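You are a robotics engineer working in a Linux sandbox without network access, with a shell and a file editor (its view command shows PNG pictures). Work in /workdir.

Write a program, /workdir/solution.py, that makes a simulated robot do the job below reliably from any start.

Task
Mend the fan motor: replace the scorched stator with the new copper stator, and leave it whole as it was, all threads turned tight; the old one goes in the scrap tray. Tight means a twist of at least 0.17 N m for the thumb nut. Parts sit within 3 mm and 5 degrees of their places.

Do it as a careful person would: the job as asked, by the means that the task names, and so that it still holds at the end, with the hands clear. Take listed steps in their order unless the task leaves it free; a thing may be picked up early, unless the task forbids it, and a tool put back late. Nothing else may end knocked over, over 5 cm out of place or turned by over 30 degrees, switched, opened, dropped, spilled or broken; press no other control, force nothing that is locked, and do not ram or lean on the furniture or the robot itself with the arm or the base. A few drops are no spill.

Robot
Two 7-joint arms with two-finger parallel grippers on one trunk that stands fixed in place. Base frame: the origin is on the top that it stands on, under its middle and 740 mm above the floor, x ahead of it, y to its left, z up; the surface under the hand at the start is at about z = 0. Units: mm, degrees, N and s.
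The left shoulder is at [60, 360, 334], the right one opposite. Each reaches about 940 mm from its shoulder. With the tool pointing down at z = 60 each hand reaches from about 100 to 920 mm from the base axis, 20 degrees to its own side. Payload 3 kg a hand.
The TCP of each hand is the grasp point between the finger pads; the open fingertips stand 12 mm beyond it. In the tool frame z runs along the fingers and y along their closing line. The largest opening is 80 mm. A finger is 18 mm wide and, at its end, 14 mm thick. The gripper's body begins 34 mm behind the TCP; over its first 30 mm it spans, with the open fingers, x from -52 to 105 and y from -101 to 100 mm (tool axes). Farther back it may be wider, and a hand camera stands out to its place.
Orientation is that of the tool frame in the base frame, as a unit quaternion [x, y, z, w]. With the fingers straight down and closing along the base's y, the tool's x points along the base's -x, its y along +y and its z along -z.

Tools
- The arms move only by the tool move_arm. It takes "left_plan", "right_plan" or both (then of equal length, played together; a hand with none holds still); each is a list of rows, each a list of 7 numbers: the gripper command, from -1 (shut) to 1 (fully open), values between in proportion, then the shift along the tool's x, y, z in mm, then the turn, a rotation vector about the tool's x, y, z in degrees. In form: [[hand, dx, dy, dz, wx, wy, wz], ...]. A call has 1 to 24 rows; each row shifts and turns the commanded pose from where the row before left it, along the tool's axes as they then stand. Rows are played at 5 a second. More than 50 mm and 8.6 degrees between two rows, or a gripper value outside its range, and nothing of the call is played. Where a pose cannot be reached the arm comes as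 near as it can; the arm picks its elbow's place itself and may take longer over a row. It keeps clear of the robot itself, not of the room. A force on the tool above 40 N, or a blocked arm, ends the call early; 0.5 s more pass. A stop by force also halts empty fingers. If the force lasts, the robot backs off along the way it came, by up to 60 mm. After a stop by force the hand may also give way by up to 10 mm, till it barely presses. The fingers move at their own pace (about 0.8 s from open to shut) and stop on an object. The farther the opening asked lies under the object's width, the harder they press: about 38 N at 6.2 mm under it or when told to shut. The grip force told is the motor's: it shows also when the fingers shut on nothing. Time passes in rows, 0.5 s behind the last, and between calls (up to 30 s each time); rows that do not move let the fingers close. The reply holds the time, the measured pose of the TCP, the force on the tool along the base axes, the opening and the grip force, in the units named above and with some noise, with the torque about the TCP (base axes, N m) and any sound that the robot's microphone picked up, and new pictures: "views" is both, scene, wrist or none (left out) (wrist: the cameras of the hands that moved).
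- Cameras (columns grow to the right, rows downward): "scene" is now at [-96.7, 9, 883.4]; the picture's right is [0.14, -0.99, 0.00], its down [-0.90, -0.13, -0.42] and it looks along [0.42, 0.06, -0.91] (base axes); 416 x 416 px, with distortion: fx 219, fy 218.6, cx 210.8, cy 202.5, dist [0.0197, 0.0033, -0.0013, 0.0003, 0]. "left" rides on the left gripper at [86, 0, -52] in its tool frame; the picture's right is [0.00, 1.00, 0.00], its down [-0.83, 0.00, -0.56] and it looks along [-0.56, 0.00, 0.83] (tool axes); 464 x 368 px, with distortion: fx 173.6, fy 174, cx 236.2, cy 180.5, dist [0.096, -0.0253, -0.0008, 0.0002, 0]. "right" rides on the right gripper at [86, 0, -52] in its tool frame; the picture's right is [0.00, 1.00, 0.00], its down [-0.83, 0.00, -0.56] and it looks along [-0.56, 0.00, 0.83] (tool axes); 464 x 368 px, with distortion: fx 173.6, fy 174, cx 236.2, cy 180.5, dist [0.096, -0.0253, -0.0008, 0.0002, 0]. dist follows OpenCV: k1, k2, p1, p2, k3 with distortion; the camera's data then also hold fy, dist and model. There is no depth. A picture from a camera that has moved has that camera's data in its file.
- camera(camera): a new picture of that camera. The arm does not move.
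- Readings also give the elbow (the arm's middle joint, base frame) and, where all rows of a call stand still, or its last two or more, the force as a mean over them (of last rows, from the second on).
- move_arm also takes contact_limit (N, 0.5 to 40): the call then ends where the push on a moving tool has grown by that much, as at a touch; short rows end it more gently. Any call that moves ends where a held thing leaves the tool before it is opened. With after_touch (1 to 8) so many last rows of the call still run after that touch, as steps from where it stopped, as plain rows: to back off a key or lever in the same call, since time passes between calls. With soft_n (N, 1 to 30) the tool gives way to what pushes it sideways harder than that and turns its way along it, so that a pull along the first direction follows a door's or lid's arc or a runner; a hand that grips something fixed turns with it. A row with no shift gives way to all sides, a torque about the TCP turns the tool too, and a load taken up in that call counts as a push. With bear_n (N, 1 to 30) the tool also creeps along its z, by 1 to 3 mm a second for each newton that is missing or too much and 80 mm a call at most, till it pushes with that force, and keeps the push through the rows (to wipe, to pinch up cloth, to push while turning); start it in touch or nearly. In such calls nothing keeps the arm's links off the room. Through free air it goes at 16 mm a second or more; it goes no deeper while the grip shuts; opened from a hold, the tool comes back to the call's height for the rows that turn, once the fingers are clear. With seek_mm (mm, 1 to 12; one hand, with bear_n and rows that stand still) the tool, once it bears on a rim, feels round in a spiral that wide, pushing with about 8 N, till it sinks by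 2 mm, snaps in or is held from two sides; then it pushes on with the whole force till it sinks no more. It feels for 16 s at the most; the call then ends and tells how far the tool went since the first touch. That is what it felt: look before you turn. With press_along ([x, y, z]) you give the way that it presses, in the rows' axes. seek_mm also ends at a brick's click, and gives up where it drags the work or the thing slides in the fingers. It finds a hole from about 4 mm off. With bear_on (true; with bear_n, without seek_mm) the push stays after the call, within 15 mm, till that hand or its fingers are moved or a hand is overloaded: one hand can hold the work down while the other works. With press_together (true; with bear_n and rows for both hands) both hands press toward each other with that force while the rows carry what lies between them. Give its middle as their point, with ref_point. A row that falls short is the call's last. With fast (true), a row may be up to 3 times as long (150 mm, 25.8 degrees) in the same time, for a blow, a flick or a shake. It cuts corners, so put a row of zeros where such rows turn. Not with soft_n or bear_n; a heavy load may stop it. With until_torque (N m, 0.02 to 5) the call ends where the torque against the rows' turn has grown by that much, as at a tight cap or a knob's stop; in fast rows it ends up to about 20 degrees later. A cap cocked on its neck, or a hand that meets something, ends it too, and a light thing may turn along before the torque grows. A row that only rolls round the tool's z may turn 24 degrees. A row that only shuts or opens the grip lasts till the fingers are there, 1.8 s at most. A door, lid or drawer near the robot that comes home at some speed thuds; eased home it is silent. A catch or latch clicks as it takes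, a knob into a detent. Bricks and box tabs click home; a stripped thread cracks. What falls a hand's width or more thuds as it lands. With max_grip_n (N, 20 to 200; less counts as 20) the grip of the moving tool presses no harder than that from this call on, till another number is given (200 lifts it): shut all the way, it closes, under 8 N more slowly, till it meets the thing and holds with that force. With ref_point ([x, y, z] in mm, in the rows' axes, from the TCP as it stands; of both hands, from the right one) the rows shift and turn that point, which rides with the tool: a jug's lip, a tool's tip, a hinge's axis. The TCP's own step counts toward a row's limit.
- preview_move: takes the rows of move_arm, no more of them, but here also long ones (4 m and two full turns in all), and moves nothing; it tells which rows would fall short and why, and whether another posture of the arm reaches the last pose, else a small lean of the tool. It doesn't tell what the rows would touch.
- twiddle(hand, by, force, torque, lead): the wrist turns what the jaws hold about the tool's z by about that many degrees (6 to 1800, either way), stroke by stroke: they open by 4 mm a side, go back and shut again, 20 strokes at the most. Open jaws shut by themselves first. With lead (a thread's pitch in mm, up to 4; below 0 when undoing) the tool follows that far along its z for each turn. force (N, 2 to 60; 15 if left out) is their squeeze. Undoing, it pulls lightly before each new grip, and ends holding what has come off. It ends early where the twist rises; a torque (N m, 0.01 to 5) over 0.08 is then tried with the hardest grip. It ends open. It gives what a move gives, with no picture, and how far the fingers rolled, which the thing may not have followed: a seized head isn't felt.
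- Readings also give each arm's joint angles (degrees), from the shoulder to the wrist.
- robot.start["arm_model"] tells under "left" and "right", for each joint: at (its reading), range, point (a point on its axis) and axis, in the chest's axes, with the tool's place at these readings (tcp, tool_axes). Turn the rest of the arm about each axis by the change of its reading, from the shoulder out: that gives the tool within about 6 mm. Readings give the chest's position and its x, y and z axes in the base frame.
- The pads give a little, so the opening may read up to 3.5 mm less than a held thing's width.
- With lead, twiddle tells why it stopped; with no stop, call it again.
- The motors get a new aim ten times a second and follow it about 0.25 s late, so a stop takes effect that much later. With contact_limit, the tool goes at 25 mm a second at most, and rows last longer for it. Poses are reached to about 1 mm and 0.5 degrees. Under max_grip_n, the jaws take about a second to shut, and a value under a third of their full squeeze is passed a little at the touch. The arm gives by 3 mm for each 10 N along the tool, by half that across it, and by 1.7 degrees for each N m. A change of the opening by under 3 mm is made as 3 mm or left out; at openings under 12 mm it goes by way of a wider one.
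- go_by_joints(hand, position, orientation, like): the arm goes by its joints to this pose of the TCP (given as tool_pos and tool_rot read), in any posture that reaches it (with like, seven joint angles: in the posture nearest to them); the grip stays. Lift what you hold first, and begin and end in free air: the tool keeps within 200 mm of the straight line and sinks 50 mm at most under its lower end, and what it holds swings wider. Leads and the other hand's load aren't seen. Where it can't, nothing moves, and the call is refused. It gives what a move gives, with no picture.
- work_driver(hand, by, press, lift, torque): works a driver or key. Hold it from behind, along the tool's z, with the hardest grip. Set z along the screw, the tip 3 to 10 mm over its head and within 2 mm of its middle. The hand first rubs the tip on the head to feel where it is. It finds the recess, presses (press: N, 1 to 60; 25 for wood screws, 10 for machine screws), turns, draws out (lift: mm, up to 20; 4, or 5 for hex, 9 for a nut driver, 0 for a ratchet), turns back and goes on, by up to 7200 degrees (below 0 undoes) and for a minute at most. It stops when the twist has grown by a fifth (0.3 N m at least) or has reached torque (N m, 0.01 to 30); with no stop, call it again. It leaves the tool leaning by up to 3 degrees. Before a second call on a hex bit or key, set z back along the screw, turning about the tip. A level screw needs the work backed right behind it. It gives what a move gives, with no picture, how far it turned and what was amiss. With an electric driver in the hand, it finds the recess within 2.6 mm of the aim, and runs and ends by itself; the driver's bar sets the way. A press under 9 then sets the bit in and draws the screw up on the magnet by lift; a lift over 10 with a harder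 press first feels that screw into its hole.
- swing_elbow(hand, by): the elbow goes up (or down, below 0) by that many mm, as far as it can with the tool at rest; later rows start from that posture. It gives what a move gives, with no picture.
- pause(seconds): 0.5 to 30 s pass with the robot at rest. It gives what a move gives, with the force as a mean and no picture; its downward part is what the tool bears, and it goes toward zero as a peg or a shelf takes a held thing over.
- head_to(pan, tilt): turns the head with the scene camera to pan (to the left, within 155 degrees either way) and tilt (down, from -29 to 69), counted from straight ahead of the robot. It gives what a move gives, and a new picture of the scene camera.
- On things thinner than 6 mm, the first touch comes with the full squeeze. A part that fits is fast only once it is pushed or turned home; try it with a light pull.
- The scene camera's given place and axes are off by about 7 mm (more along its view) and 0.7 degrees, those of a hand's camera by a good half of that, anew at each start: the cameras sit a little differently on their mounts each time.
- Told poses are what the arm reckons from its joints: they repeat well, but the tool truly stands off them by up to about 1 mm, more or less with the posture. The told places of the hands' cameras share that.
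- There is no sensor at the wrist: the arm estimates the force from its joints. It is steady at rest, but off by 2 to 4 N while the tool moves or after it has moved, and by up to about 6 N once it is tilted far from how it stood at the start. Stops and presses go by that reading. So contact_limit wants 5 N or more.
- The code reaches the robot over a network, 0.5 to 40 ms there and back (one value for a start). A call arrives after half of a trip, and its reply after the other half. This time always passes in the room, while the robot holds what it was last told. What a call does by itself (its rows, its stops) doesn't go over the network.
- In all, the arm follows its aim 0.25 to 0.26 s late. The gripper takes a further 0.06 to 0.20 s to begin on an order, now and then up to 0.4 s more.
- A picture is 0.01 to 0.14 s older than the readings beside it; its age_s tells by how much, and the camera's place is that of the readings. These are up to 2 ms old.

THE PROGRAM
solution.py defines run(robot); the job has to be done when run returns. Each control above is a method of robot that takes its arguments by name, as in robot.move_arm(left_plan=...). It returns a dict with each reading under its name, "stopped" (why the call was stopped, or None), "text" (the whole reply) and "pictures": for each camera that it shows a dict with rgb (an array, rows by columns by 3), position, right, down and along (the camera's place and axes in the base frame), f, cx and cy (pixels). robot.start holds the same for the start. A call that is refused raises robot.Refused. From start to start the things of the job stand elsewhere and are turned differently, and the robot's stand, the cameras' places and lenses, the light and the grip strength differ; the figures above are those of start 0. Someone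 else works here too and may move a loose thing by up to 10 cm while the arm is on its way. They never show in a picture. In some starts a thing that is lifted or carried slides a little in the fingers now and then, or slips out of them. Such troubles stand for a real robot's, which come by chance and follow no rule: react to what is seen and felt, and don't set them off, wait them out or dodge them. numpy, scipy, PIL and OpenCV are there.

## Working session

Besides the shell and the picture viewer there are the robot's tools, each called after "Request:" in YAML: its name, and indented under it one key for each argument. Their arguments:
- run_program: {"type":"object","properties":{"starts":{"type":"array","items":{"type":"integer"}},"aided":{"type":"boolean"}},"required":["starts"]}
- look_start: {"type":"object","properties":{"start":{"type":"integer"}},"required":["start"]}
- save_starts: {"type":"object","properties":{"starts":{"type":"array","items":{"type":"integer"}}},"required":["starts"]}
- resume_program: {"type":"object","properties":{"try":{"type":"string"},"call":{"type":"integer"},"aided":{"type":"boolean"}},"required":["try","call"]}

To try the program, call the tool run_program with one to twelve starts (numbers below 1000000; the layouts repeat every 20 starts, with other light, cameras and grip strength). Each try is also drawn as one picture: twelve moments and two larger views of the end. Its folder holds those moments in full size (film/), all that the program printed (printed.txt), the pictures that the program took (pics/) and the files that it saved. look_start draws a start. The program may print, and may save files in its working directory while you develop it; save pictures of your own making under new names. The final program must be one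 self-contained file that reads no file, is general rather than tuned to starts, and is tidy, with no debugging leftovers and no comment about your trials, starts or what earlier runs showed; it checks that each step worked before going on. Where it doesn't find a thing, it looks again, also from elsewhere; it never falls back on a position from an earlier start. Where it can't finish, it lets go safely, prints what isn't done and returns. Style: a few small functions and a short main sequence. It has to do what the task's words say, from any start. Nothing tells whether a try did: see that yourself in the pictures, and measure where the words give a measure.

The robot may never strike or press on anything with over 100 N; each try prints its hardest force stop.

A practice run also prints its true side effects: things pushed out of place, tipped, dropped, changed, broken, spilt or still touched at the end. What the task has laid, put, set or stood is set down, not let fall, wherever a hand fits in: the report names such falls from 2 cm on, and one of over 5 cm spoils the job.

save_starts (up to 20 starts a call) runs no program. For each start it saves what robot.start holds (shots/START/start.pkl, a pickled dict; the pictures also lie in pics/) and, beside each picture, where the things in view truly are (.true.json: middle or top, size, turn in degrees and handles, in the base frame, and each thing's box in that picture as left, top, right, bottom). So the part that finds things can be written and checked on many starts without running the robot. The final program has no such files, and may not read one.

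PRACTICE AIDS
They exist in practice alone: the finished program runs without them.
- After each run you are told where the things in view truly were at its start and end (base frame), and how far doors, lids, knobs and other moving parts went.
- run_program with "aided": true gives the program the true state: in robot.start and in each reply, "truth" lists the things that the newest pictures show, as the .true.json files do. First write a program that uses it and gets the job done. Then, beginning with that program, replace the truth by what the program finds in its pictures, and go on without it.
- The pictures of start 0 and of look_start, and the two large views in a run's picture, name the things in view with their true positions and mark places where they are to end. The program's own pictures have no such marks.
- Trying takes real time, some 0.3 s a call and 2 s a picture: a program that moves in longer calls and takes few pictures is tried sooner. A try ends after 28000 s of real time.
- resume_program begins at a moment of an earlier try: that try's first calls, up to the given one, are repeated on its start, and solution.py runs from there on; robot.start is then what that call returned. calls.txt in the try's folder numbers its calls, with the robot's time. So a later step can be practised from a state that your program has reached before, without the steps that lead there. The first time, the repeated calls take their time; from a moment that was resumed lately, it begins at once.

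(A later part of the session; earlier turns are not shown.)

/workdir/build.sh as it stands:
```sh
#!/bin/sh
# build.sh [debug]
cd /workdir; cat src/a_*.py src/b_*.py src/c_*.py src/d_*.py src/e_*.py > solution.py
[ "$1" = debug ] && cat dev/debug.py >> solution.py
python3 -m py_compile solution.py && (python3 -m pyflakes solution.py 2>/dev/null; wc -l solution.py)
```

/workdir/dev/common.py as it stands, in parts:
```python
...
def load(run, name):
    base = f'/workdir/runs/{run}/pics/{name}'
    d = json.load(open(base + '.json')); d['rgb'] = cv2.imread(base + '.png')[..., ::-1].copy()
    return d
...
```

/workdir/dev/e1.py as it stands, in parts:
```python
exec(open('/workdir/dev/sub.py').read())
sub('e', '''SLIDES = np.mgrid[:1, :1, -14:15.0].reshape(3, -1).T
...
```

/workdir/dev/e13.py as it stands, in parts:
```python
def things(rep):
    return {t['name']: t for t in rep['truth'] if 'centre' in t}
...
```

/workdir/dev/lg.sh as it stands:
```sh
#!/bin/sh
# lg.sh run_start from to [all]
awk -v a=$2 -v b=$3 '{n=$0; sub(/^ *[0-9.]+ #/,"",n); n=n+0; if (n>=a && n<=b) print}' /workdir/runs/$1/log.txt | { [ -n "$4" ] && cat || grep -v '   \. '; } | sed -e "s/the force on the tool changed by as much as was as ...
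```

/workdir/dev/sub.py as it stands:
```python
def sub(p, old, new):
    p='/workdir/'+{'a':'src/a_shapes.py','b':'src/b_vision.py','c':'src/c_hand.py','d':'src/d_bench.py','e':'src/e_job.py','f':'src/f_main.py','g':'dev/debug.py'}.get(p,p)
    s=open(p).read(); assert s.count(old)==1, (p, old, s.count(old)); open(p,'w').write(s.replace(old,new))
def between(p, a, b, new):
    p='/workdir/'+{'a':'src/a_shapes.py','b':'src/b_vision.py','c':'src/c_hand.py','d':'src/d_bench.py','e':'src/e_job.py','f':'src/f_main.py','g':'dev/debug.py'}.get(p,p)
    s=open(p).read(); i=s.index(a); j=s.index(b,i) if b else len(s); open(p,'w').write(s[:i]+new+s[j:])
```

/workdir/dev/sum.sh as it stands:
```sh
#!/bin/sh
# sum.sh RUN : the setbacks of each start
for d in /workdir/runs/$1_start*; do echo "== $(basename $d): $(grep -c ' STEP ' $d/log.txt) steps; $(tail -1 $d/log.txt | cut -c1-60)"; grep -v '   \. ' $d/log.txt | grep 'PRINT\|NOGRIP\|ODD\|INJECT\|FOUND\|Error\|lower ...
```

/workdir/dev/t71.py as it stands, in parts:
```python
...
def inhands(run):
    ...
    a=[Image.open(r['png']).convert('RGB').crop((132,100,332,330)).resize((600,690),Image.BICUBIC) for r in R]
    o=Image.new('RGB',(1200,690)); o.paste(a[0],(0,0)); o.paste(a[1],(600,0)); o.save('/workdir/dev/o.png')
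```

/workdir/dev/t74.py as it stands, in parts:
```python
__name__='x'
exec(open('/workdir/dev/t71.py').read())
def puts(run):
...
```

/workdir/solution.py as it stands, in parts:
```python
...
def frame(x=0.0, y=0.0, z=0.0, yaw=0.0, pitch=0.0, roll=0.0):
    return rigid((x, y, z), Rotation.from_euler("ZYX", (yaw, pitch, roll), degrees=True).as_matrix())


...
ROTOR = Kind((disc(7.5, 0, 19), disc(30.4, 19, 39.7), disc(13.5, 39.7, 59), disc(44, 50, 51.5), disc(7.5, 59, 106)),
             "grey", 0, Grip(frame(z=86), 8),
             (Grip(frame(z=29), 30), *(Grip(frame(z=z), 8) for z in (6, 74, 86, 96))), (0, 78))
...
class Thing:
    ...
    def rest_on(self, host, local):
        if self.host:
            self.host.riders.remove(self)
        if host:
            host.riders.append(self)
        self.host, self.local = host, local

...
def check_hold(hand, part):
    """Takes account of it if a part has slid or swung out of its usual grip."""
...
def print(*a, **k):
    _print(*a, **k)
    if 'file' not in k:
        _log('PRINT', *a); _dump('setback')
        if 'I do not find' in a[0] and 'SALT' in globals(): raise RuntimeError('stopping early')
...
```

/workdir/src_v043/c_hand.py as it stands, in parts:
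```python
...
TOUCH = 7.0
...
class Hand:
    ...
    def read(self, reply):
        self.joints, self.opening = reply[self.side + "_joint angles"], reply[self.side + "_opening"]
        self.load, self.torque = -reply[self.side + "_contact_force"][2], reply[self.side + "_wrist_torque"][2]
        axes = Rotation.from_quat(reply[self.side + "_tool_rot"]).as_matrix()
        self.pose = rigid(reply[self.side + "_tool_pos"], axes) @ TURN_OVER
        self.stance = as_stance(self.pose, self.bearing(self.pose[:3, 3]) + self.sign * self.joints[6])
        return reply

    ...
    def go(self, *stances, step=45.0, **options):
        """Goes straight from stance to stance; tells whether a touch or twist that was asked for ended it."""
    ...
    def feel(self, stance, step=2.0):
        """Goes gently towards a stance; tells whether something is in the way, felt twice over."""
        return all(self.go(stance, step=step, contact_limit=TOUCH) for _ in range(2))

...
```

```bash
cd /workdir && python3 - <<'EOF'
exec(open('/workdir/dev/sub.py').read())
sub('c','return all(self.go(stance, step=step, contact_limit=TOUCH) for _ in range(2))','return all(self.go(stance, step=pace, contact_limit=TOUCH) for pace in (step, step / 2))')
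EOF
ls runs/046_start98/*.pkl; grep -n "" runs/046_start98/calls.txt | sed -n '293,299p' | cut -c1-150; grep -v '   \. ' runs/046_start98/log.txt | grep "mount\|spot bracket\|spot thumb" | cut -c1-150; cat dev/probe.py | head -30
```

```text
runs/046_start98/setback_0347.pkl
runs/046_start98/setback_0397.pkl
runs/046_start98/setback_0448.pkl
runs/046_start98/setback_0498.pkl
293:293 470.6 s move_arm
294:294 471.6 s move_arm
295:295 472.7 s move_arm
296:296 472.7 s preview_move
297:297 477.6 s move_arm
298:298 478.3 s move_arm
299:299 479.1 s move_arm
  45.7 #21 mount right [-2.59 -0.44 -1.82  0.06  0.01  0.14]
 202.1 #109 spot thumb nut True [0.91] [375.2 168.7  -0.1  75. ] err [-0.8  0.7 -0.1] yaw 0.0 tilt 0
 322.7 #188 spot thumb nut True [0.91] [343.  236.9  -0.1 150. ] err [-1.  -0.1 -0.1] yaw 0.0 tilt 0
 354.9 #212 spot bracket True [0.81] [452.8 -64.8   1.4 119.8] err [-1.2  0.2  0.7] yaw -0.2 tilt 0
 504.8 #312 spot bracket True [0.81] [452.4 -64.8   1.1 120. ] err [-1.6  0.2  0.4] yaw -0.0 tilt 0
 508.6 #315 spot bracket True [0.78] [452.  -64.4   1.1 119.9] err [-2.   0.6  0.4] yaw -0.1 tilt 0
 595.9 #356 spot bracket True [0.77] [390.1  69.6   1.2 135.1] err [-0.9  0.6  0.5] yaw 0.1 tilt 0
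 615.3 #364 spot bracket True [0.79] [390.2  69.7   1.1 135. ] err [-0.8  0.7  0.4] yaw 0.0 tilt 0
 619.1 #367 spot bracket True [0.75] [389.6  69.7   1.3 135.1] err [-1.4  0.7  0.6] yaw 0.1 tilt 0
 704.2 #407 spot bracket True [0.8] [390.6  68.6   1.2 135.4] err [-0.4  0.6  0.5] yaw 0.4 tilt 0
 723.9 #415 spot bracket True [0.77] [390.4  68.4   0.9 135.4] err [-0.6  0.4  0.2] yaw 0.4 tilt 0
 727.8 #418 spot bracket True [0.75] [390.   68.6   1.2 135.4] err [-1.   0.6  0.5] yaw 0.4 tilt 0
 814.0 #457 spot bracket True [0.76] [390.  69.   1. 135.] err [-1.  -0.   0.3] yaw -0.0 tilt 0
 833.4 #465 spot bracket True [0.77] [390.   69.1   1.1 135. ] err [-1.1  0.1  0.4] yaw -0.0 tilt 0
 837.2 #468 spot bracket True [0.76] [389.7  69.2   1.1 135.1] err [-1.3  0.2  0.4] yaw 0.1 tilt 0
 921.5 #507 spot bracket True [0.77] [392.1  67.2   1.1 134.7] err [-0.9  0.1  0.4] yaw -0.3 tilt 0


def run(robot):
    bench = Bench(robot)
    hand = bench.hands[SIDE]
    hand.swing(ready(hand))
    hand.grip(34.0)
    for x, y in NUTS:
        at = np.r_[x, y, 110.2, hand.easy_yaw((x, y)), 0, 0]
        hand.go(raised(at, 60))
        hand.feel(at, step=4.0)
        base = []
        for k in range(4):
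            hand.go(hand.aim + (0, 0, 0, 1.5, 0, 0))
            base.append(hand.torque)
        hand.grip(0, max_grip_n=200)
        seen = []
        for k in range(24):
            hand.go(hand.aim + (0, 0, 0, 1.5, 0, 0))
            seen.append(round(hand.torque - np.mean(base), 2))
        print('open', base, 'opening', hand.opening, 'undoing', [float(s) for s in seen])
        hand.grip(34.0)
        hand.go(raised(hand.aim, 60))
```

```bash
cd /workdir && cat > dev/res98.py <<'EOF'

# ======== resume harness ========
_B = Bench
def survey(bench):
    import pickle
    d = pickle.load(open('/workdir/runs/046_start98/setback_0347.pkl', 'rb')) if False else STATE
    bench.hands.sort(key=lambda h: h.side != 'right')
    for t, (name, host, local) in zip(bench.things, d['things']):
        t.rest_on(None if host is None else bench.things[host] if host < 11 else None, np.array(local))
    bench.clutter, bench.pan = np.array(d['clutter']).reshape(-1, 3), d['pan']
    h = bench.hand
    h.mount, h.calibrated, h.jaws, h.hold = np.array(d['mount']), True, 0, ROTOR.grip
    bench.motor.local = frame(228.1, 135.8, 0.5, -65.6); bench.block.local = frame(358.7, 370.5, 0.7, -89.8)
    bench.bracket.rest_on(None, frame(452.8, -64.8, 1.4, 119.8))
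    bench.rotor.rest_on(h, frame(0.7, 0, -85.6)); h.seen = frame(-0.5, 0.1, -85.4, 0, 0.8, 0)
    check_hold(h, bench.rotor)
_persist = persist
_skip = [6]
def persist(step, bench, *a):
    _skip[0] -= 1
    if _skip[0] < 0: return _persist(step, bench, *a)
EOF
python3 - <<'EOF'
import pickle, numpy as np
d=pickle.load(open('/workdir/runs/046_start98/setback_0347.pkl','rb'))
S=dict(things=[(n,h,np.round(l,4).tolist()) for n,h,l,_ in d['things']],clutter=np.round(d['clutter']).tolist(),pan=d['pan'],mount=np.round(d['hands'][0][5],6).tolist())
print([(n,h) for n,h,_ in S['things']], d['hands'][0][0], len(S['clutter']))
open('/workdir/dev/state98.py','w').write('\nSTATE = '+repr(S)+'\n')
EOF
./build.sh debug; cat dev/state98.py dev/res98.py >> solution.py
```

```text
[('leaflet', None), ('scrap tray', None), ('motor', None), ('rotor block', None), ('new stator', 2), ('scorched stator', 1), ('rotor', 2), ('collar', 6), ('bracket', 11), ('thumb nut', None), ('thumb nut', None)] right 5211
1832 solution.py
```

Request:
resume_program:
  try: "046_start98"
  call: 295
  aided: true

```text
start 98: the program ran to its end; ended at 845 s after 241 calls; force stops 0; side effects: none; picture: runs/048_start98/film.png
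truly, at the start (base frame, mm): motor base middle [229.0, 136.0, 52.0], turned -65.0 degrees; copper stator middle [417.0, 77.0, 20.0], turned -39.0 degrees; bearing bracket middle [229.0, 136.0, 82.0], turned -65.0 degrees; thumb nut middle [209.0, 179.0, 101.0], turned -65.0 degrees; thumb nut middle [249.0, 92.0, 101.0], turned -65.0 degrees; scorched stator middle [229.0, 136.0, 47.0], turned -65.0 degrees; scrap top [290.0, -70.0, 4.0], turned -90.0 degrees; fan motor leaflet middle [603.0, 250.0, 133.0], turned -95.0 degrees; rotor block middle [360.0, 370.0, 10.0], turned -90.0 degrees; scrap tray middle [290.0, -70.0, 11.0], turned -90.0 degrees
truly, at the end (base frame, mm): motor base middle [227.0, 135.0, 52.0], turned -65.0 degrees; copper stator middle [227.0, 135.0, 47.0], turned 24.0 degrees; rotor middle [227.0, 135.0, 71.0], turned -49.0 degrees; bearing bracket middle [226.0, 134.0, 82.0], turned -66.0 degrees; thumb nut middle [207.0, 179.0, 101.0], turned -138.0 degrees; thumb nut middle [247.0, 91.0, 101.0], turned 117.0 degrees; scorched stator middle [290.0, -68.0, 24.0], turned -30.0 degrees; scrap top [290.0, -70.0, 4.0], turned -90.0 degrees
```

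```bash
cd /workdir && W=170 dev/lg.sh 048_start98 0 18 all
```

```text
 473.4 #1 r move 1 pic [359.1 370.0 117.5 120.3 0.2 0.0] o 6.8 F [-0.1 -0.3 -1.8] Tz -0.05 q [63 62 8 52 -8 65 -49] 
 473.4 #1 inhand rotor fit 0.00 seen [ 6.8 0. -100.5 -0. -3.6 0. ] kept [ 0.7 0. -85.6 0. 0. 0. ] err [-1.2 1.5 25.9] yaw 0.0 tilt 0
 473.4 #1 inhand rotor fit 0.52 seen [ -0.2 0.1 -110.1 -0. -0.3 0. ] kept [ 0.7 0. -85.6 0. 0. 0. ] err [-1.2 1.5 25.9] yaw 0.0 tilt 0
 473.4 #1 STEP install ['rotor' 'motor' 18.0 0] cpu 0
 474.9 #3 r move 2 [358.9 369.9 141.5 120.3 0.2 0.0] o 6.8 F [0.8 0.5 -1.4] Tz -0.03 q [63 60 8 52 -8 67 -49] 
 479.6 #4 r move 21 [213.8 169.1 225.9 114.6 1.2 0.4] o 6.8 F [-0.6 0.1 -0.6] Tz 0.02 q [61 8 12 124 -3 48 -38] 
 480.4 #5 r move 1 pic [213.8 169.0 226.3 114.6 1.2 0.3] o 6.8 F [-0.5 0.5 -0.5] Tz 0.0 q [61 8 12 124 -3 48 -38] 
 480.4 #5 spot motor True [0.73] [227.8 135.8 0.6 -65.7] err [-1.2 -0.2 0.6] yaw -0.7 tilt 0
 481.1 #6 r move 1 pic [213.9 169.1 226.3 114.6 1.2 0.3] o 6.8 F [-0.6 0.3 -0.6] Tz 0.01 q [61 8 12 124 -3 48 -38] 
 481.1 #6 inhand rotor fit 0.42 seen [ 1.4 0.5 -113.1 -0. -1.3 0.1] kept [ 1. -0. -110.3 -0. -1.1 0. ] err [0.1 0.9 3. ] yaw 0.0 tilt 1
 481.1 #6 inhand rotor fit 0.42 seen [ 1.8 0.2 -115.7 -0. -0. 0.1] kept [ 1. -0. -110.3 -0. -1.1 0. ] err [0.1 0.9 3. ] yaw 0.0 tilt 1
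 483.2 #7 r move 7 [227.2 136.8 188.8 114.1 0.9 -0.1] o 6.8 F [-1.0 -0.7 -0.7] Tz 0.0 q [60 8 11 131 -3 41 -39] 
 488.6 #8 r move 24 cl [227.9 135.8 140.5 114.1 0.9 -0.1] o 6.8 F [-1.3 -0.6 -0.3] Tz 0.03 q [60 14 11 132 -6 34 -38] 
 490.6 #9 r move 9 cl [227.8 136.5 131.4 114.1 1.0 -0.2] o 6.8 F [0.0 -0.2 -0.2] Tz -0.07 q [62 15 8 132 -5 33 -38] ["stopped in row 8: TOUCH
 492.3 #10 r move 8 cl [227.5 136.6 131.4 114.1 0.9 -0.1] o 6.8 F [0.3 0.2 0.8] Tz 0.04 q [62 15 8 132 -5 33 -38] ["stopped in row 6: TOUCH
 509.4 #11 r move 4 {'bear_n': 10 'seek_mm': 4} [229.0 137.0 129.9 114.7 0.8 -0.2] o 6.8 F [-0.3 0.0 7.5] Tz 0.05 q [60 15 10 132 -6 33 -38] ['the right tool went since t
 510.7 #12 r move 4 cl [229.1 136.9 130.0 114.2 0.9 -0.1] o 6.8 F [0.9 0.0 0.7] Tz 0.03 q [60 15 10 132 -6 33 -38] ["stopped in row 4: TOUCH
 512.3 #13 r move 7 cl [228.8 136.8 129.9 114.7 1.2 -0.2] o 6.8 F [0.1 -0.1 0.3] Tz 0.03 q [60 15 10 132 -6 33 -38] ["stopped in row 5: TOUCH
 512.3 #13 lower True [ 1.6 0. 1. 0.5 0.1 -0.2]
 513.2 #14 r move 1 [228.9 136.9 129.8 114.7 1.2 -0.2] o 20.2 F [0.3 0.1 1.5] Tz 0.03 q [60 15 10 132 -6 33 -38] 
 514.5 #15 r move 4 [228.7 136.3 175.5 114.7 1.1 -0.2] o 20.2 F [0.3 -0.8 0.6] Tz -0.06 q [59 9 11 131 -4 39 -39] 
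 515.2 #16 r move 1 pic [228.7 136.2 175.0 114.7 1.2 -0.2] o 20.2 F [0.3 -0.7 0.5] Tz -0.06 q [59 9 11 131 -4 39 -39] 
 515.2 #16 spot motor True [0.62] [227.7 136.4 0.3 -65.5] err [-1.3 0.4 0.3] yaw -0.5 tilt 0
 516.1 #17 r move 1 pic [228.7 136.2 175.0 114.7 1.2 -0.2] o 20.2 F [0.4 -0.7 0.8] Tz -0.07 q [59 9 11 131 -4 39 -39] 
 516.1 #17 STEP fit_collar [] cpu 1
 516.1 #17 STEP install ['bracket' 'motor' 58.8 180] cpu 1
```

```bash
cd /workdir && rm -rf src_v048 && cp -r src src_v048 && ./build.sh debug
```

```text
1832 solution.py
```

Request:
run_program:
  starts: [211,212,213,214,215,216,217,218,219,220,221,222]
  aided: true

```text
start 211: the program ran to its end; ended at 864 s after 557 calls; force stops 0; side effects: none; picture: runs/049_start211/film.png
truly, at the start (base frame, mm): motor base middle [311.0, 105.0, 52.0], turned -103.0 degrees; copper stator middle [184.0, -38.0, 20.0], turned 22.0 degrees; bearing bracket middle [311.0, 105.0, 82.0], turned -103.0 degrees; scorched stator middle [311.0, 105.0, 47.0], turned -103.0 degrees; scrap top [153.0, 123.0, 4.0], turned 8.0 degrees; fan motor leaflet middle [529.0, 166.0, 133.0], turned -93.0 degrees; rotor block middle [310.0, 320.0, 10.0], turned -90.0 degrees
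truly, at the end (base frame, mm): motor base middle [310.0, 104.0, 52.0], turned -103.0 degrees; copper stator middle [309.0, 104.0, 47.0], turned -13.0 degrees; rotor middle [309.0, 104.0, 71.0], turned -103.0 degrees; bearing bracket middle [309.0, 104.0, 82.0], turned -103.0 degrees; thumb nut middle [320.0, 151.0, 101.0], turned -108.0 degrees; thumb nut middle [299.0, 58.0, 101.0], turned 163.0 degrees; scorched stator middle [153.0, 123.0, 24.0], turned -112.0 degrees; scrap top [153.0, 123.0, 4.0], turned 8.0 degrees

start 212: the program ran to its end; ended at 868 s after 565 calls; force stops 0; side effects: none; picture: runs/049_start212/film.png
truly, at the start (base frame, mm): motor base middle [357.0, 27.0, 52.0], turned -81.0 degrees; copper stator middle [137.0, 230.0, 20.0], turned -144.0 degrees; bearing bracket middle [357.0, 27.0, 82.0], turned -81.0 degrees; thumb nut middle [350.0, 75.0, 101.0], turned -81.0 degrees; thumb nut middle [364.0, -20.0, 101.0], turned -81.0 degrees; scorched stator middle [357.0, 27.0, 47.0], turned -81.0 degrees; scrap top [290.0, -170.0, 4.0], turned -90.0 degrees; fan motor leaflet middle [614.0, 145.0, 133.0], turned -92.0 degrees; rotor block middle [360.0, 270.0, 10.0], turned -90.0 degrees
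truly, at the end (base frame, mm): motor base middle [358.0, 27.0, 52.0], turned -81.0 degrees; copper stator middle [358.0, 27.0, 47.0], turned -171.0 degrees; rotor middle [358.0, 27.0, 71.0], turned -81.0 degrees; bearing bracket middle [358.0, 28.0, 82.0], turned -81.0 degrees; thumb nut middle [351.0, 75.0, 101.0], turned -38.0 degrees; thumb nut middle [365.0, -20.0, 101.0], turned -168.0 degrees; scorched stator middle [293.0, -170.0, 24.0], turned -15.0 degrees; scrap top [290.0, -170.0, 4.0], turned -90.0 degrees

start 213: the program ran to its end; ended at 1095 s after 673 calls; force stops 0; side effects: none; picture: runs/049_start213/film.png
truly, at the start (base frame, mm): motor base middle [247.0, 114.0, 52.0], turned -148.0 degrees; copper stator middle [142.0, -125.0, 20.0], turned -147.0 degrees; rotor middle [247.0, 114.0, 71.0], turned -148.0 degrees; bearing bracket middle [247.0, 114.0, 82.0], turned -148.0 degrees; thumb nut middle [287.0, 140.0, 101.0], turned -148.0 degrees; thumb nut middle [206.0, 89.0, 101.0], turned -148.0 degrees; scorched stator middle [247.0, 114.0, 47.0], turned -148.0 degrees; scrap top [296.0, -106.0, 4.0], turned 174.0 degrees; fan motor leaflet middle [570.0, 83.0, 133.0], turned -78.0 degrees; rotor block middle [360.0, 270.0, 10.0], turned -90.0 degrees; scrap tray middle [296.0, -106.0, 11.0], turned 174.0 degrees
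truly, at the end (base frame, mm): motor base middle [248.0, 112.0, 52.0], turned -149.0 degrees; copper stator middle [249.0, 112.0, 47.0], turned -59.0 degrees; rotor middle [248.0, 112.0, 71.0], turned -148.0 degrees; bearing bracket middle [248.0, 113.0, 82.0], turned -149.0 degrees; thumb nut middle [289.0, 137.0, 101.0], turned 113.0 degrees; thumb nut middle [207.0, 88.0, 101.0], turned -129.0 degrees; scorched stator middle [295.0, -107.0, 24.0], turned -141.0 degrees; scrap top [296.0, -106.0, 4.0], turned 174.0 degrees
Trying again: the bracket slipped out of the fingers.

start 214: the program ran to its end; ended at 951 s after 607 calls; force stops 0; side effects: none; picture: runs/049_start214/film.png
truly, at the start (base frame, mm): motor base middle [154.0, 110.0, 52.0], turned -64.0 degrees; copper stator middle [295.0, -182.0, 20.0], turned 55.0 degrees; bearing bracket middle [154.0, 110.0, 82.0], turned -64.0 degrees; thumb nut middle [134.0, 153.0, 101.0], turned -64.0 degrees; scorched stator middle [154.0, 110.0, 47.0], turned -64.0 degrees; scrap top [149.0, -122.0, 4.0], turned -115.0 degrees; fan motor leaflet middle [554.0, 96.0, 133.0], turned -89.0 degrees; rotor block middle [360.0, 170.0, 10.0], turned -90.0 degrees
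truly, at the end (base frame, mm): motor base middle [154.0, 111.0, 52.0], turned -64.0 degrees; copper stator middle [154.0, 111.0, 47.0], turned 25.0 degrees; rotor middle [154.0, 111.0, 71.0], turned -64.0 degrees; bearing bracket middle [154.0, 111.0, 82.0], turned -65.0 degrees; thumb nut middle [133.0, 154.0, 101.0], turned -179.0 degrees; thumb nut middle [175.0, 68.0, 101.0], turned 24.0 degrees; scorched stator middle [149.0, -123.0, 24.0], turned 19.0 degrees; scrap top [149.0, -122.0, 4.0], turned -115.0 degrees

start 215: the program ran to its end; ended at 820 s after 535 calls; force stops 0; side effects: none; picture: runs/049_start215/film.png
truly, at the start (base frame, mm): motor base middle [200.0, 91.0, 52.0], turned -140.0 degrees; copper stator middle [416.0, 62.0, 20.0], turned 101.0 degrees; bearing bracket middle [200.0, 91.0, 82.0], turned -140.0 degrees; thumb nut middle [237.0, 122.0, 101.0], turned -140.0 degrees; thumb nut middle [163.0, 60.0, 101.0], turned -140.0 degrees; scorched stator middle [200.0, 91.0, 47.0], turned -140.0 degrees; scrap top [283.0, -85.0, 4.0], turned 21.0 degrees; fan motor leaflet middle [582.0, 53.0, 133.0], turned -95.0 degrees
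truly, at the end (base frame, mm): motor base middle [201.0, 91.0, 52.0], turned -141.0 degrees; copper stator middle [201.0, 91.0, 47.0], turned 129.0 degrees; rotor middle [201.0, 91.0, 71.0], turned -141.0 degrees; bearing bracket middle [201.0, 92.0, 82.0], turned -141.0 degrees; thumb nut middle [239.0, 122.0, 101.0], turned 39.0 degrees; thumb nut middle [164.0, 61.0, 101.0], turned -135.0 degrees; scorched stator middle [282.0, -86.0, 24.0], turned -145.0 degrees; scrap top [283.0, -85.0, 4.0], turned 20.0 degrees

start 216: the program ran to its end; ended at 952 s after 579 calls; force stops 0; side effects: none; picture: runs/049_start216/film.png
truly, at the start (base frame, mm): motor base middle [372.0, 55.0, 52.0], turned -39.0 degrees; copper stator middle [136.0, 179.0, 20.0], turned 169.0 degrees; bearing bracket middle [372.0, 55.0, 82.0], turned -39.0 degrees; scorched stator middle [372.0, 55.0, 47.0], turned -39.0 degrees; scrap top [186.0, 35.0, 4.0], turned 144.0 degrees; fan motor leaflet middle [602.0, 175.0, 133.0], turned -85.0 degrees; rotor block middle [360.0, 270.0, 10.0], turned -90.0 degrees
truly, at the end (base frame, mm): motor base middle [372.0, 58.0, 52.0], turned -38.0 degrees; copper stator middle [372.0, 57.0, 47.0], turned -128.0 degrees; rotor middle [372.0, 57.0, 71.0], turned -53.0 degrees; bearing bracket middle [372.0, 57.0, 82.0], turned -38.0 degrees; thumb nut middle [334.0, 87.0, 101.0], turned -172.0 degrees; thumb nut middle [410.0, 28.0, 101.0], turned 163.0 degrees; scorched stator middle [187.0, 34.0, 24.0], turned -35.0 degrees; scrap top [186.0, 35.0, 4.0], turned 144.0 degrees
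Trying again: the thumb nut is not where it was.

start 217: the program ran to its end; ended at 934 s after 582 calls; force stops 0; side effects: none; picture: runs/049_start217/film.png
truly, at the start (base frame, mm): motor base middle [317.0, 25.0, 52.0], turned -149.0 degrees; copper stator middle [161.0, -117.0, 20.0], turned -32.0 degrees; bearing bracket middle [317.0, 25.0, 82.0], turned -149.0 degrees; thumb nut middle [358.0, 50.0, 101.0], turned -149.0 degrees; scorched stator middle [317.0, 25.0, 47.0], turned -149.0 degrees; scrap top [290.0, -170.0, 4.0], turned -90.0 degrees; fan motor leaflet middle [588.0, 162.0, 133.0], turned -97.0 degrees; rotor block middle [360.0, 270.0, 10.0], turned -90.0 degrees; primary coil middle [340.0, -405.0, 14.0], turned -90.0 degrees; iron yoke middle [430.0, -540.0, 12.0], turned -90.0 degrees; fibre spacer middle [342.0, -498.0, 20.0], turned -90.0 degrees
truly, at the end (base frame, mm): motor base middle [318.0, 21.0, 52.0], turned -147.0 degrees; copper stator middle [318.0, 21.0, 47.0], turned 34.0 degrees; rotor middle [318.0, 21.0, 71.0], turned -146.0 degrees; bearing bracket middle [318.0, 20.0, 82.0], turned -147.0 degrees; thumb nut middle [358.0, 47.0, 101.0], turned -124.0 degrees; thumb nut middle [278.0, -6.0, 101.0], turned 142.0 degrees; scorched stator middle [291.0, -169.0, 24.0], turned -180.0 degrees; scrap top [290.0, -170.0, 4.0], turned -90.0 degrees

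start 218: the program ran to its end; ended at 1023 s after 607 calls; force stops 0; side effects: none; picture: runs/049_start218/film.png
truly, at the start (base frame, mm): motor base middle [229.0, 136.0, 52.0], turned -65.0 degrees; copper stator middle [417.0, 77.0, 20.0], turned -39.0 degrees; rotor middle [229.0, 136.0, 71.0], turned -65.0 degrees; bearing bracket middle [229.0, 136.0, 82.0], turned -65.0 degrees; thumb nut middle [209.0, 179.0, 101.0], turned -65.0 degrees; thumb nut middle [249.0, 92.0, 101.0], turned -65.0 degrees; scorched stator middle [229.0, 136.0, 47.0], turned -65.0 degrees; scrap top [290.0, -70.0, 4.0], turned -90.0 degrees; rotor block middle [360.0, 370.0, 10.0], turned -90.0 degrees; fan motor leaflet middle [603.0, 250.0, 133.0], turned -95.0 degrees; scrap tray middle [290.0, -70.0, 11.0], turned -90.0 degrees
truly, at the end (base frame, mm): motor base middle [228.0, 135.0, 52.0], turned -64.0 degrees; copper stator middle [228.0, 135.0, 47.0], turned -64.0 degrees; rotor middle [228.0, 135.0, 71.0], turned -109.0 degrees; bearing bracket middle [228.0, 134.0, 82.0], turned -64.0 degrees; thumb nut middle [207.0, 178.0, 101.0], turned -87.0 degrees; thumb nut middle [249.0, 92.0, 101.0], turned -106.0 degrees; scorched stator middle [291.0, -72.0, 24.0], turned -61.0 degrees; scrap top [290.0, -71.0, 4.0], turned -91.0 degrees
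Trying again: the thumb nut slipped out of the fingers.

start 219: the program ran to its end; ended at 1123 s after 661 calls; force stops 0; side effects: none; picture: runs/049_start219/film.png
truly, at the start (base frame, mm): motor base middle [47.0, 167.0, 52.0], turned -19.0 degrees; copper stator middle [144.0, 1.0, 20.0], turned -136.0 degrees; bearing bracket middle [47.0, 167.0, 82.0], turned -19.0 degrees; thumb nut middle [2.0, 183.0, 101.0], turned -19.0 degrees; thumb nut middle [92.0, 152.0, 101.0], turned -19.0 degrees; scorched stator middle [47.0, 167.0, 47.0], turned -19.0 degrees; scrap top [240.0, -120.0, 4.0], turned -90.0 degrees; fan motor leaflet middle [502.0, 158.0, 133.0], turned -88.0 degrees; rotor block middle [310.0, 320.0, 10.0], turned -90.0 degrees
truly, at the end (base frame, mm): motor base middle [71.0, 162.0, 52.0], turned -26.0 degrees; copper stator middle [72.0, 162.0, 47.0], turned -116.0 degrees; rotor middle [71.0, 162.0, 71.0], turned -28.0 degrees; bearing bracket middle [72.0, 162.0, 82.0], turned 154.0 degrees; thumb nut middle [28.0, 183.0, 101.0], turned 176.0 degrees; thumb nut middle [114.0, 141.0, 101.0], turned -39.0 degrees; scorched stator middle [242.0, -121.0, 24.0], turned 1.0 degrees; scrap top [240.0, -120.0, 4.0], turned -90.0 degrees
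Trying again: the bracket is not where it was.

start 220: the program ran to its end; ended at 1071 s after 629 calls; force stops 0; side effects: none; picture: runs/049_start220/film.png
truly, at the start (base frame, mm): motor base middle [255.0, 141.0, 52.0], turned -132.0 degrees; copper stator middle [314.0, -30.0, 20.0], turned 19.0 degrees; bearing bracket middle [255.0, 141.0, 82.0], turned -132.0 degrees; thumb nut middle [287.0, 176.0, 101.0], turned -132.0 degrees; thumb nut middle [223.0, 105.0, 101.0], turned -132.0 degrees; scorched stator middle [255.0, 141.0, 47.0], turned -132.0 degrees; scrap top [290.0, -170.0, 4.0], turned -90.0 degrees; fan motor leaflet middle [558.0, 180.0, 133.0], turned -100.0 degrees; rotor block middle [360.0, 270.0, 10.0], turned -90.0 degrees
truly, at the end (base frame, mm): motor base middle [254.0, 140.0, 52.0], turned -131.0 degrees; copper stator middle [255.0, 140.0, 47.0], turned -41.0 degrees; rotor middle [255.0, 140.0, 71.0], turned -86.0 degrees; bearing bracket middle [254.0, 140.0, 82.0], turned -132.0 degrees; thumb nut middle [286.0, 176.0, 101.0], turned 135.0 degrees; thumb nut middle [223.0, 104.0, 101.0], turned -41.0 degrees; scorched stator middle [290.0, -170.0, 24.0], turned -105.0 degrees; scrap top [290.0, -170.0, 4.0], turned -90.0 degrees
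Trying again: the thumb nut is not where it was.

start 221: the program ran to its end; ended at 1058 s after 602 calls; force stops 0; side effects: none; picture: runs/049_start221/film.png
truly, at the start (base frame, mm): motor base middle [325.0, -93.0, 52.0], turned -94.0 degrees; copper stator middle [164.0, -1.0, 20.0], turned 153.0 degrees; bearing bracket middle [325.0, -93.0, 82.0], turned -94.0 degrees; scorched stator middle [325.0, -93.0, 47.0], turned -94.0 degrees; scrap top [170.0, -135.0, 4.0], turned -50.0 degrees; fan motor leaflet middle [562.0, 2.0, 133.0], turned -88.0 degrees; iron yoke middle [380.0, -540.0, 12.0], turned -90.0 degrees; fibre spacer middle [292.0, -498.0, 20.0], turned -90.0 degrees; primary coil middle [290.0, -405.0, 14.0], turned -90.0 degrees; fibre spacer middle [292.0, -582.0, 20.0], turned -90.0 degrees; spacer board middle [250.0, -540.0, 9.0], turned -90.0 degrees; transformer leaflet middle [569.0, -750.0, 133.0], turned -90.0 degrees; transformer core middle [275.0, -750.0, 75.0], turned -90.0 degrees
truly, at the end (base frame, mm): motor base middle [327.0, -94.0, 52.0], turned -96.0 degrees; copper stator middle [327.0, -94.0, 47.0], turned 84.0 degrees; rotor middle [327.0, -95.0, 71.0], turned -95.0 degrees; bearing bracket middle [327.0, -94.0, 82.0], turned -97.0 degrees; thumb nut middle [332.0, -47.0, 101.0], turned -94.0 degrees; thumb nut middle [321.0, -142.0, 101.0], turned -178.0 degrees; scorched stator middle [171.0, -135.0, 24.0], turned -125.0 degrees; scrap top [170.0, -135.0, 4.0], turned -50.0 degrees
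Trying again: the thumb nut is not where it was.

start 222: the program ran to its end; ended at 895 s after 570 calls; force stops 0; side effects: none; picture: runs/049_start222/film.png
truly, at the start (base frame, mm): motor base middle [329.0, 26.0, 52.0], turned -60.0 degrees; copper stator middle [203.0, -127.0, 20.0], turned 124.0 degrees; bearing bracket middle [329.0, 26.0, 82.0], turned -60.0 degrees; thumb nut middle [305.0, 67.0, 101.0], turned -60.0 degrees; scorched stator middle [329.0, 26.0, 47.0], turned -60.0 degrees; scrap top [240.0, -270.0, 4.0], turned -90.0 degrees; fan motor leaflet middle [526.0, -65.0, 133.0], turned -87.0 degrees; scrap tray middle [240.0, -270.0, 11.0], turned -90.0 degrees; rotor block middle [310.0, 170.0, 10.0], turned -90.0 degrees; primary coil middle [290.0, -505.0, 14.0], turned -90.0 degrees
truly, at the end (base frame, mm): motor base middle [325.0, 24.0, 52.0], turned -60.0 degrees; copper stator middle [325.0, 23.0, 47.0], turned -150.0 degrees; rotor middle [325.0, 23.0, 71.0], turned -60.0 degrees; bearing bracket middle [325.0, 23.0, 82.0], turned -60.0 degrees; thumb nut middle [301.0, 65.0, 101.0], turned 116.0 degrees; thumb nut middle [349.0, -18.0, 101.0], turned -171.0 degrees; scorched stator middle [239.0, -270.0, 24.0], turned -119.0 degrees; scrap top [240.0, -270.0, 4.0], turned -90.0 degrees
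```

```bash
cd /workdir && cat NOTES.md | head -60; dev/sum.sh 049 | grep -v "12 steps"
```

```text
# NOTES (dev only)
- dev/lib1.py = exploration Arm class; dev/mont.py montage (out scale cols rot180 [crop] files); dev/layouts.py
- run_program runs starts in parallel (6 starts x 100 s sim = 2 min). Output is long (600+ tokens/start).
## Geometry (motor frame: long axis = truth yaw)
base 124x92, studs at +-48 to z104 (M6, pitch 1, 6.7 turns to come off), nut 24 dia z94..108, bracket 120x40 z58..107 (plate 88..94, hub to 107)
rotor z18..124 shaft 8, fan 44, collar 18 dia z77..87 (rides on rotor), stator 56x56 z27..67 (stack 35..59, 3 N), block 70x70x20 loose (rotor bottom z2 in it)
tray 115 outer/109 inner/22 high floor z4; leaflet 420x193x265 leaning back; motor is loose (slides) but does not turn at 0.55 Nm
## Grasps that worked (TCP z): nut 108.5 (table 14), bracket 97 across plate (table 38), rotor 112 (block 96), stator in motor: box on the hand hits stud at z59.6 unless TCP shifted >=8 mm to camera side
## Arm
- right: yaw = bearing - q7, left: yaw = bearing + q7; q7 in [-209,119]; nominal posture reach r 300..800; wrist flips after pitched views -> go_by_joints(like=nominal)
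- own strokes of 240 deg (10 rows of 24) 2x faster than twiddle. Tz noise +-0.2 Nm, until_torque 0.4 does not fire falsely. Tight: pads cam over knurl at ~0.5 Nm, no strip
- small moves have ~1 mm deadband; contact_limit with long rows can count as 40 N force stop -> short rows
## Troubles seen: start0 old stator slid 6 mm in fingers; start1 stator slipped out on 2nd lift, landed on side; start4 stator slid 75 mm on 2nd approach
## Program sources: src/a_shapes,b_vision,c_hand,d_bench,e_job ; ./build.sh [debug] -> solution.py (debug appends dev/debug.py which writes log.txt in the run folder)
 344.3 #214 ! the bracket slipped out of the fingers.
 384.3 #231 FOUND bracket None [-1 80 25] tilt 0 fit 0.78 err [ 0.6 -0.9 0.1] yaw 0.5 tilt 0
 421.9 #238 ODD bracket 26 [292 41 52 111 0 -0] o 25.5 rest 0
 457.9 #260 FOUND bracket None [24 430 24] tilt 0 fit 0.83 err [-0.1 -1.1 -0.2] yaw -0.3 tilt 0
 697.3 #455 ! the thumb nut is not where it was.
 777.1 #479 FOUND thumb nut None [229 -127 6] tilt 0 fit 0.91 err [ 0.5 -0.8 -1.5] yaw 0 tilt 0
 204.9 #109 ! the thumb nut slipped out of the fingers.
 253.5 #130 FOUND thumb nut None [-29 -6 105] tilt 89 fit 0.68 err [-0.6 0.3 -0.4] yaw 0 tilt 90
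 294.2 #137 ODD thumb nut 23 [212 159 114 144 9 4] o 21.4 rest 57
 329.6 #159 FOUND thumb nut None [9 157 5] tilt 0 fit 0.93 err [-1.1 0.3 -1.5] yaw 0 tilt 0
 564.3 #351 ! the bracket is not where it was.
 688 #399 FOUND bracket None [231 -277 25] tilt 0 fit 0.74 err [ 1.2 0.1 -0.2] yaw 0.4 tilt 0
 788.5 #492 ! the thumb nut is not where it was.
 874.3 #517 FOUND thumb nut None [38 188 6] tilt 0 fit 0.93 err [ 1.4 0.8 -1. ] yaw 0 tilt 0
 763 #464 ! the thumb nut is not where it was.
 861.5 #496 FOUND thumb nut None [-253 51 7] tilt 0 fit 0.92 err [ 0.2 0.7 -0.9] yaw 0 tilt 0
```

```bash
cd /workdir && cat shots/0/pics/000_scene.true.json | python3 -c "
import json,sys
j=json.load(sys.stdin)
print({k:v for k,v in j.items() if k!='things'})
for t in j['things']: print({k:v for k,v in t.items() if k not in('box',)})
" | cut -c1-330; grep -n "spot new stator\|spot motor" runs/049_start211/log.txt | sed -n '1,200p' | grep "new stator" | cut -c1-120; ls runs/049_start211/pics | wc -l; ls runs/049_start211/film
```

```text
{'time_s': 0.0}
{'name': 'motor base', 'centre': [255.0, 141.0, 52.0], 'size': [124.0, 92.0, 104.0], 'yaw': -132.0, 'tilt': 0, 'foot_top_z': [0.0, 104.0]}
{'name': 'copper stator', 'centre': [314.0, -30.0, 20.0], 'size': [56.0, 56.0, 40.0], 'yaw': 19.0, 'tilt': 0, 'foot_top_z': [0.0, 40.0]}
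{'name': 'bearing bracket', 'centre': [255.0, 141.0, 82.0], 'size': [120.0, 40.0, 49.0], 'yaw': -132.0, 'tilt': 0, 'foot_top_z': [58.0, 107.0]}
{'name': 'thumb nut', 'centre': [287.0, 176.0, 101.0], 'size': [24.0, 24.0, 14.0], 'yaw': -132.0, 'tilt': 0, 'foot_top_z': [94.0, 108.0]}
{'name': 'thumb nut', 'centre': [223.0, 105.0, 101.0], 'size': [24.0, 24.0, 14.0], 'yaw': -132.0, 'tilt': 0, 'foot_top_z': [94.0, 108.0]}
{'name': 'scorched stator', 'centre': [255.0, 141.0, 47.0], 'size': [56.0, 56.0, 40.0], 'yaw': -132.0, 'tilt': 0, 'foot_top_z': [27.0, 67.0]}
{'name': 'scrap', 'top': [290.0, -170.0, 4.0], 'size': [109.0, 109.0], 'yaw': -90.0}
{'name': 'fan motor leaflet', 'centre': [558.0, 180.0, 133.0], 'size': [420.0, 193.0, 265.0], 'yaw': -100.0, 'tilt': 0, 'foot_top_z': [0.0, 265.0]}
{'name': 'rotor block', 'centre': [360.0, 270.0, 10.0], 'size': [70.0, 70.0, 20.0], 'yaw': -90.0, 'tilt': 0, 'foot_top_z': [0.0, 20.0]}
{'name': 'scrap tray', 'centre': [290.0, -170.0, 11.0], 'size': [115.0, 115.0, 22.0], 'yaw': -90.0, 'tilt': 0, 'foot_top_z': [0.0, 22.0]}
45:  80.5 #31 spot new stator True [0.09 0.92] [183.5 -38.7   0.1 -67.5] err [-0.5 -0.7  0.1] yaw 0.5 tilt 0
354: 475.5 #295 spot new stator True [0.56] [183.1 -38.3  -1.  -67.4] err [-0.9 -0.3 -1. ] yaw 0.6 tilt 0
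358: 479.3 #298 spot new stator True [0.65] [182.7 -37.7  -0.8 -67.6] err [-1.3  0.3 -0.8] yaw 0.4 tilt 0
182
00_0s.png
01_35s.png
02_78s.png
03_103s.png
04_145s.png
05_204s.png
06_286s.png
07_400s.png
08_556s.png
09_650s.png
10_763s.png
11_864s.png
```

```bash
cd /workdir && cat > dev/t75.py <<'EOF'
__name__='x'
exec(open('/workdir/dev/t71.py').read())
R=[r for r in inhands('/workdir/runs/049_start211') if 'stator' in r['name']]
seen=[];ims=[]
for r in R:
    if r['png'] not in seen: seen.append(r['png'])
print(seen)
import os
files=sorted(glob.glob('/workdir/runs/049_start211/pics/*.png'))
k=files.index([r for r in R if r['name']=='new stator'][0]['png'])
k0=files.index(R[0]['png'])
sel=[files[k0-2],files[k-2],files[k+3],files[k+4]]
o=Image.new('RGB',(1200,1000))
for i,f in enumerate(sel): o.paste(Image.open(f).convert('RGB').crop((116,110,356,310)).resize((600,500),Image.BICUBIC),(600*(i%2),500*(i//2)))
o.save('/workdir/dev/o.png')
EOF
python3 dev/t75.py
```

```text
[]Traceback (most recent call last):
  File "/workdir/dev/t75.py", line 10, in <module>
    k=files.index([r for r in R if r['name']=='new stator'][0]['png'])
                  ~~~~~~~~~~~~~~~~~~~~~~~~~~~~~~~~~~~~~~~~~^^^
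IndexError: list index out of range
```

View /workdir/dev/o.png

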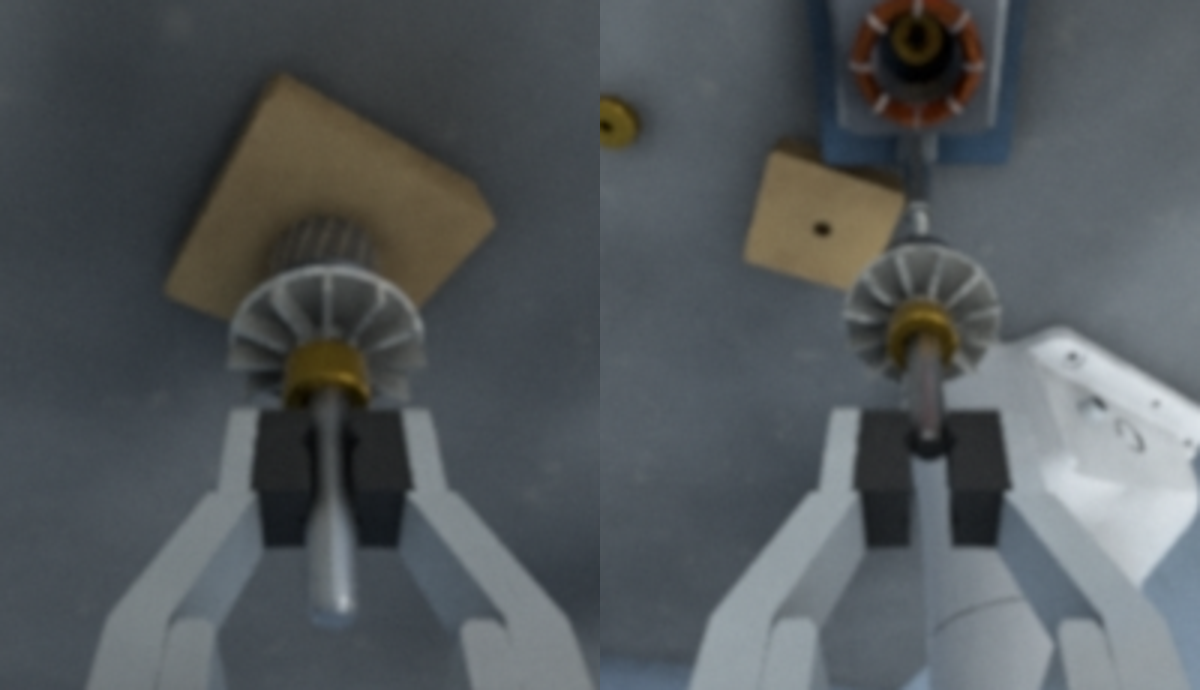

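```bash
cd /workdir && ls runs/049_start211/pics | head -12 | tr '\n' ' '; grep -c "'views': 'wrist'" runs/049_start211/log.txt; grep "'views': 'wrist'\|inhand" runs/049_start211/log.txt | grep -n "stator\|wrist" | awk '/wrist/{n++} /stator/{print n, $2, $4,$5}' | uniq | tr '\n' ';'; ls runs/049_start211/pics | grep "png" | sed -n '1,200p' | tr '\n' ' ' | cut -c1-900
```

```text
000_left.json 000_left.png 000_right.json 000_right.png 000_scene.json 000_scene.png 009_scene.json 009_scene.png 010_scene.json 010_scene.png 015_right.json 015_right.png 86
38 451.8 inhand scorched;39 454.7 inhand scorched;41 459.6 inhand scorched;45 482.5 inhand new;46 485.0 inhand new;48 492.4 inhand new;000_left.png 000_right.png 000_scene.png 009_scene.png 010_scene.png 015_right.png 018_right.png 021_right.png 024_right.png 030_right.png 034_right.png 037_right.png 041_right.png 044_right.png 052_right.png 056_right.png 141_right.png 144_right.png 147_right.png 154_right.png 164_right.png 167_right.png 236_right.png 239_right.png 244_right.png 251_right.png 256_right.png 259_right.png 262_right.png 266_right.png 271_right.png 277_right.png 284_right.png 287_right.png 290_right.png 293_right.png 297_right.png 298_right.png 304_right.png 305_right.png 310_right.png 314_right.png 317_right.png 320_right.png 323_right.png 324_right.png 330_right.png 336_right.png 339_right.png 342_right.png 345_right.png 349_right.png 350_right.png 357_right.png 358_right.png 363_right.png 366_right.png 369_right.png 372_right.png 375_right.png 376_right.png 384_right.png 385_right.png 390_right.png 393_r
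```

```bash
cd /workdir && python3 - <<'EOF'
from PIL import Image
o=Image.new('RGB',(1200,1000))
for i,n in enumerate(('262','284','305','324')):
    o.paste(Image.open(f'runs/049_start211/pics/{n}_right.png').convert('RGB').crop((116,90,356,290)).resize((600,500),Image.BICUBIC),(600*(i%2),500*(i//2)))
o.save('dev/o.png')
EOF
```

```text
(no output)
```

View /workdir/dev/o.png

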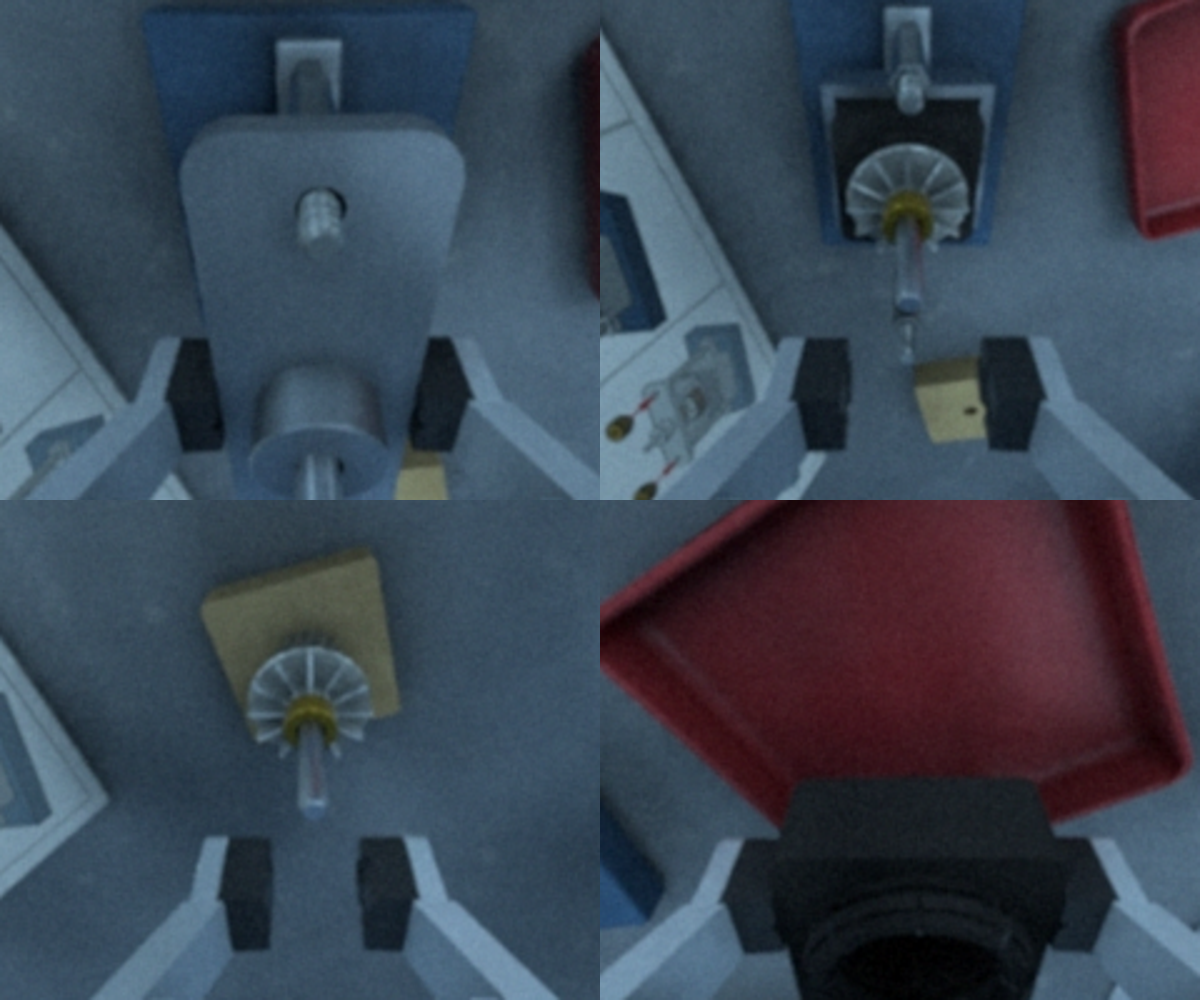

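```bash
cd /workdir && python3 - <<'EOF'
from PIL import Image
o=Image.new('RGB',(1200,1000))
for i,n in enumerate(('336','339','357')):
    o.paste(Image.open(f'runs/049_start211/pics/{n}_right.png').convert('RGB').crop((116,110,356,310)).resize((600,500),Image.BICUBIC),(600*(i%2),500*(i//2)))
o.paste(Image.open('start0/pics/000_right.png').convert('RGB').resize((600,476),Image.BICUBIC),(600,500))
o.save('dev/o.png')
EOF
ls pics | head -30; ls dev/*.png
```

```text
all0.png
all1.png
m.png
m2.png
dev/o.png
```

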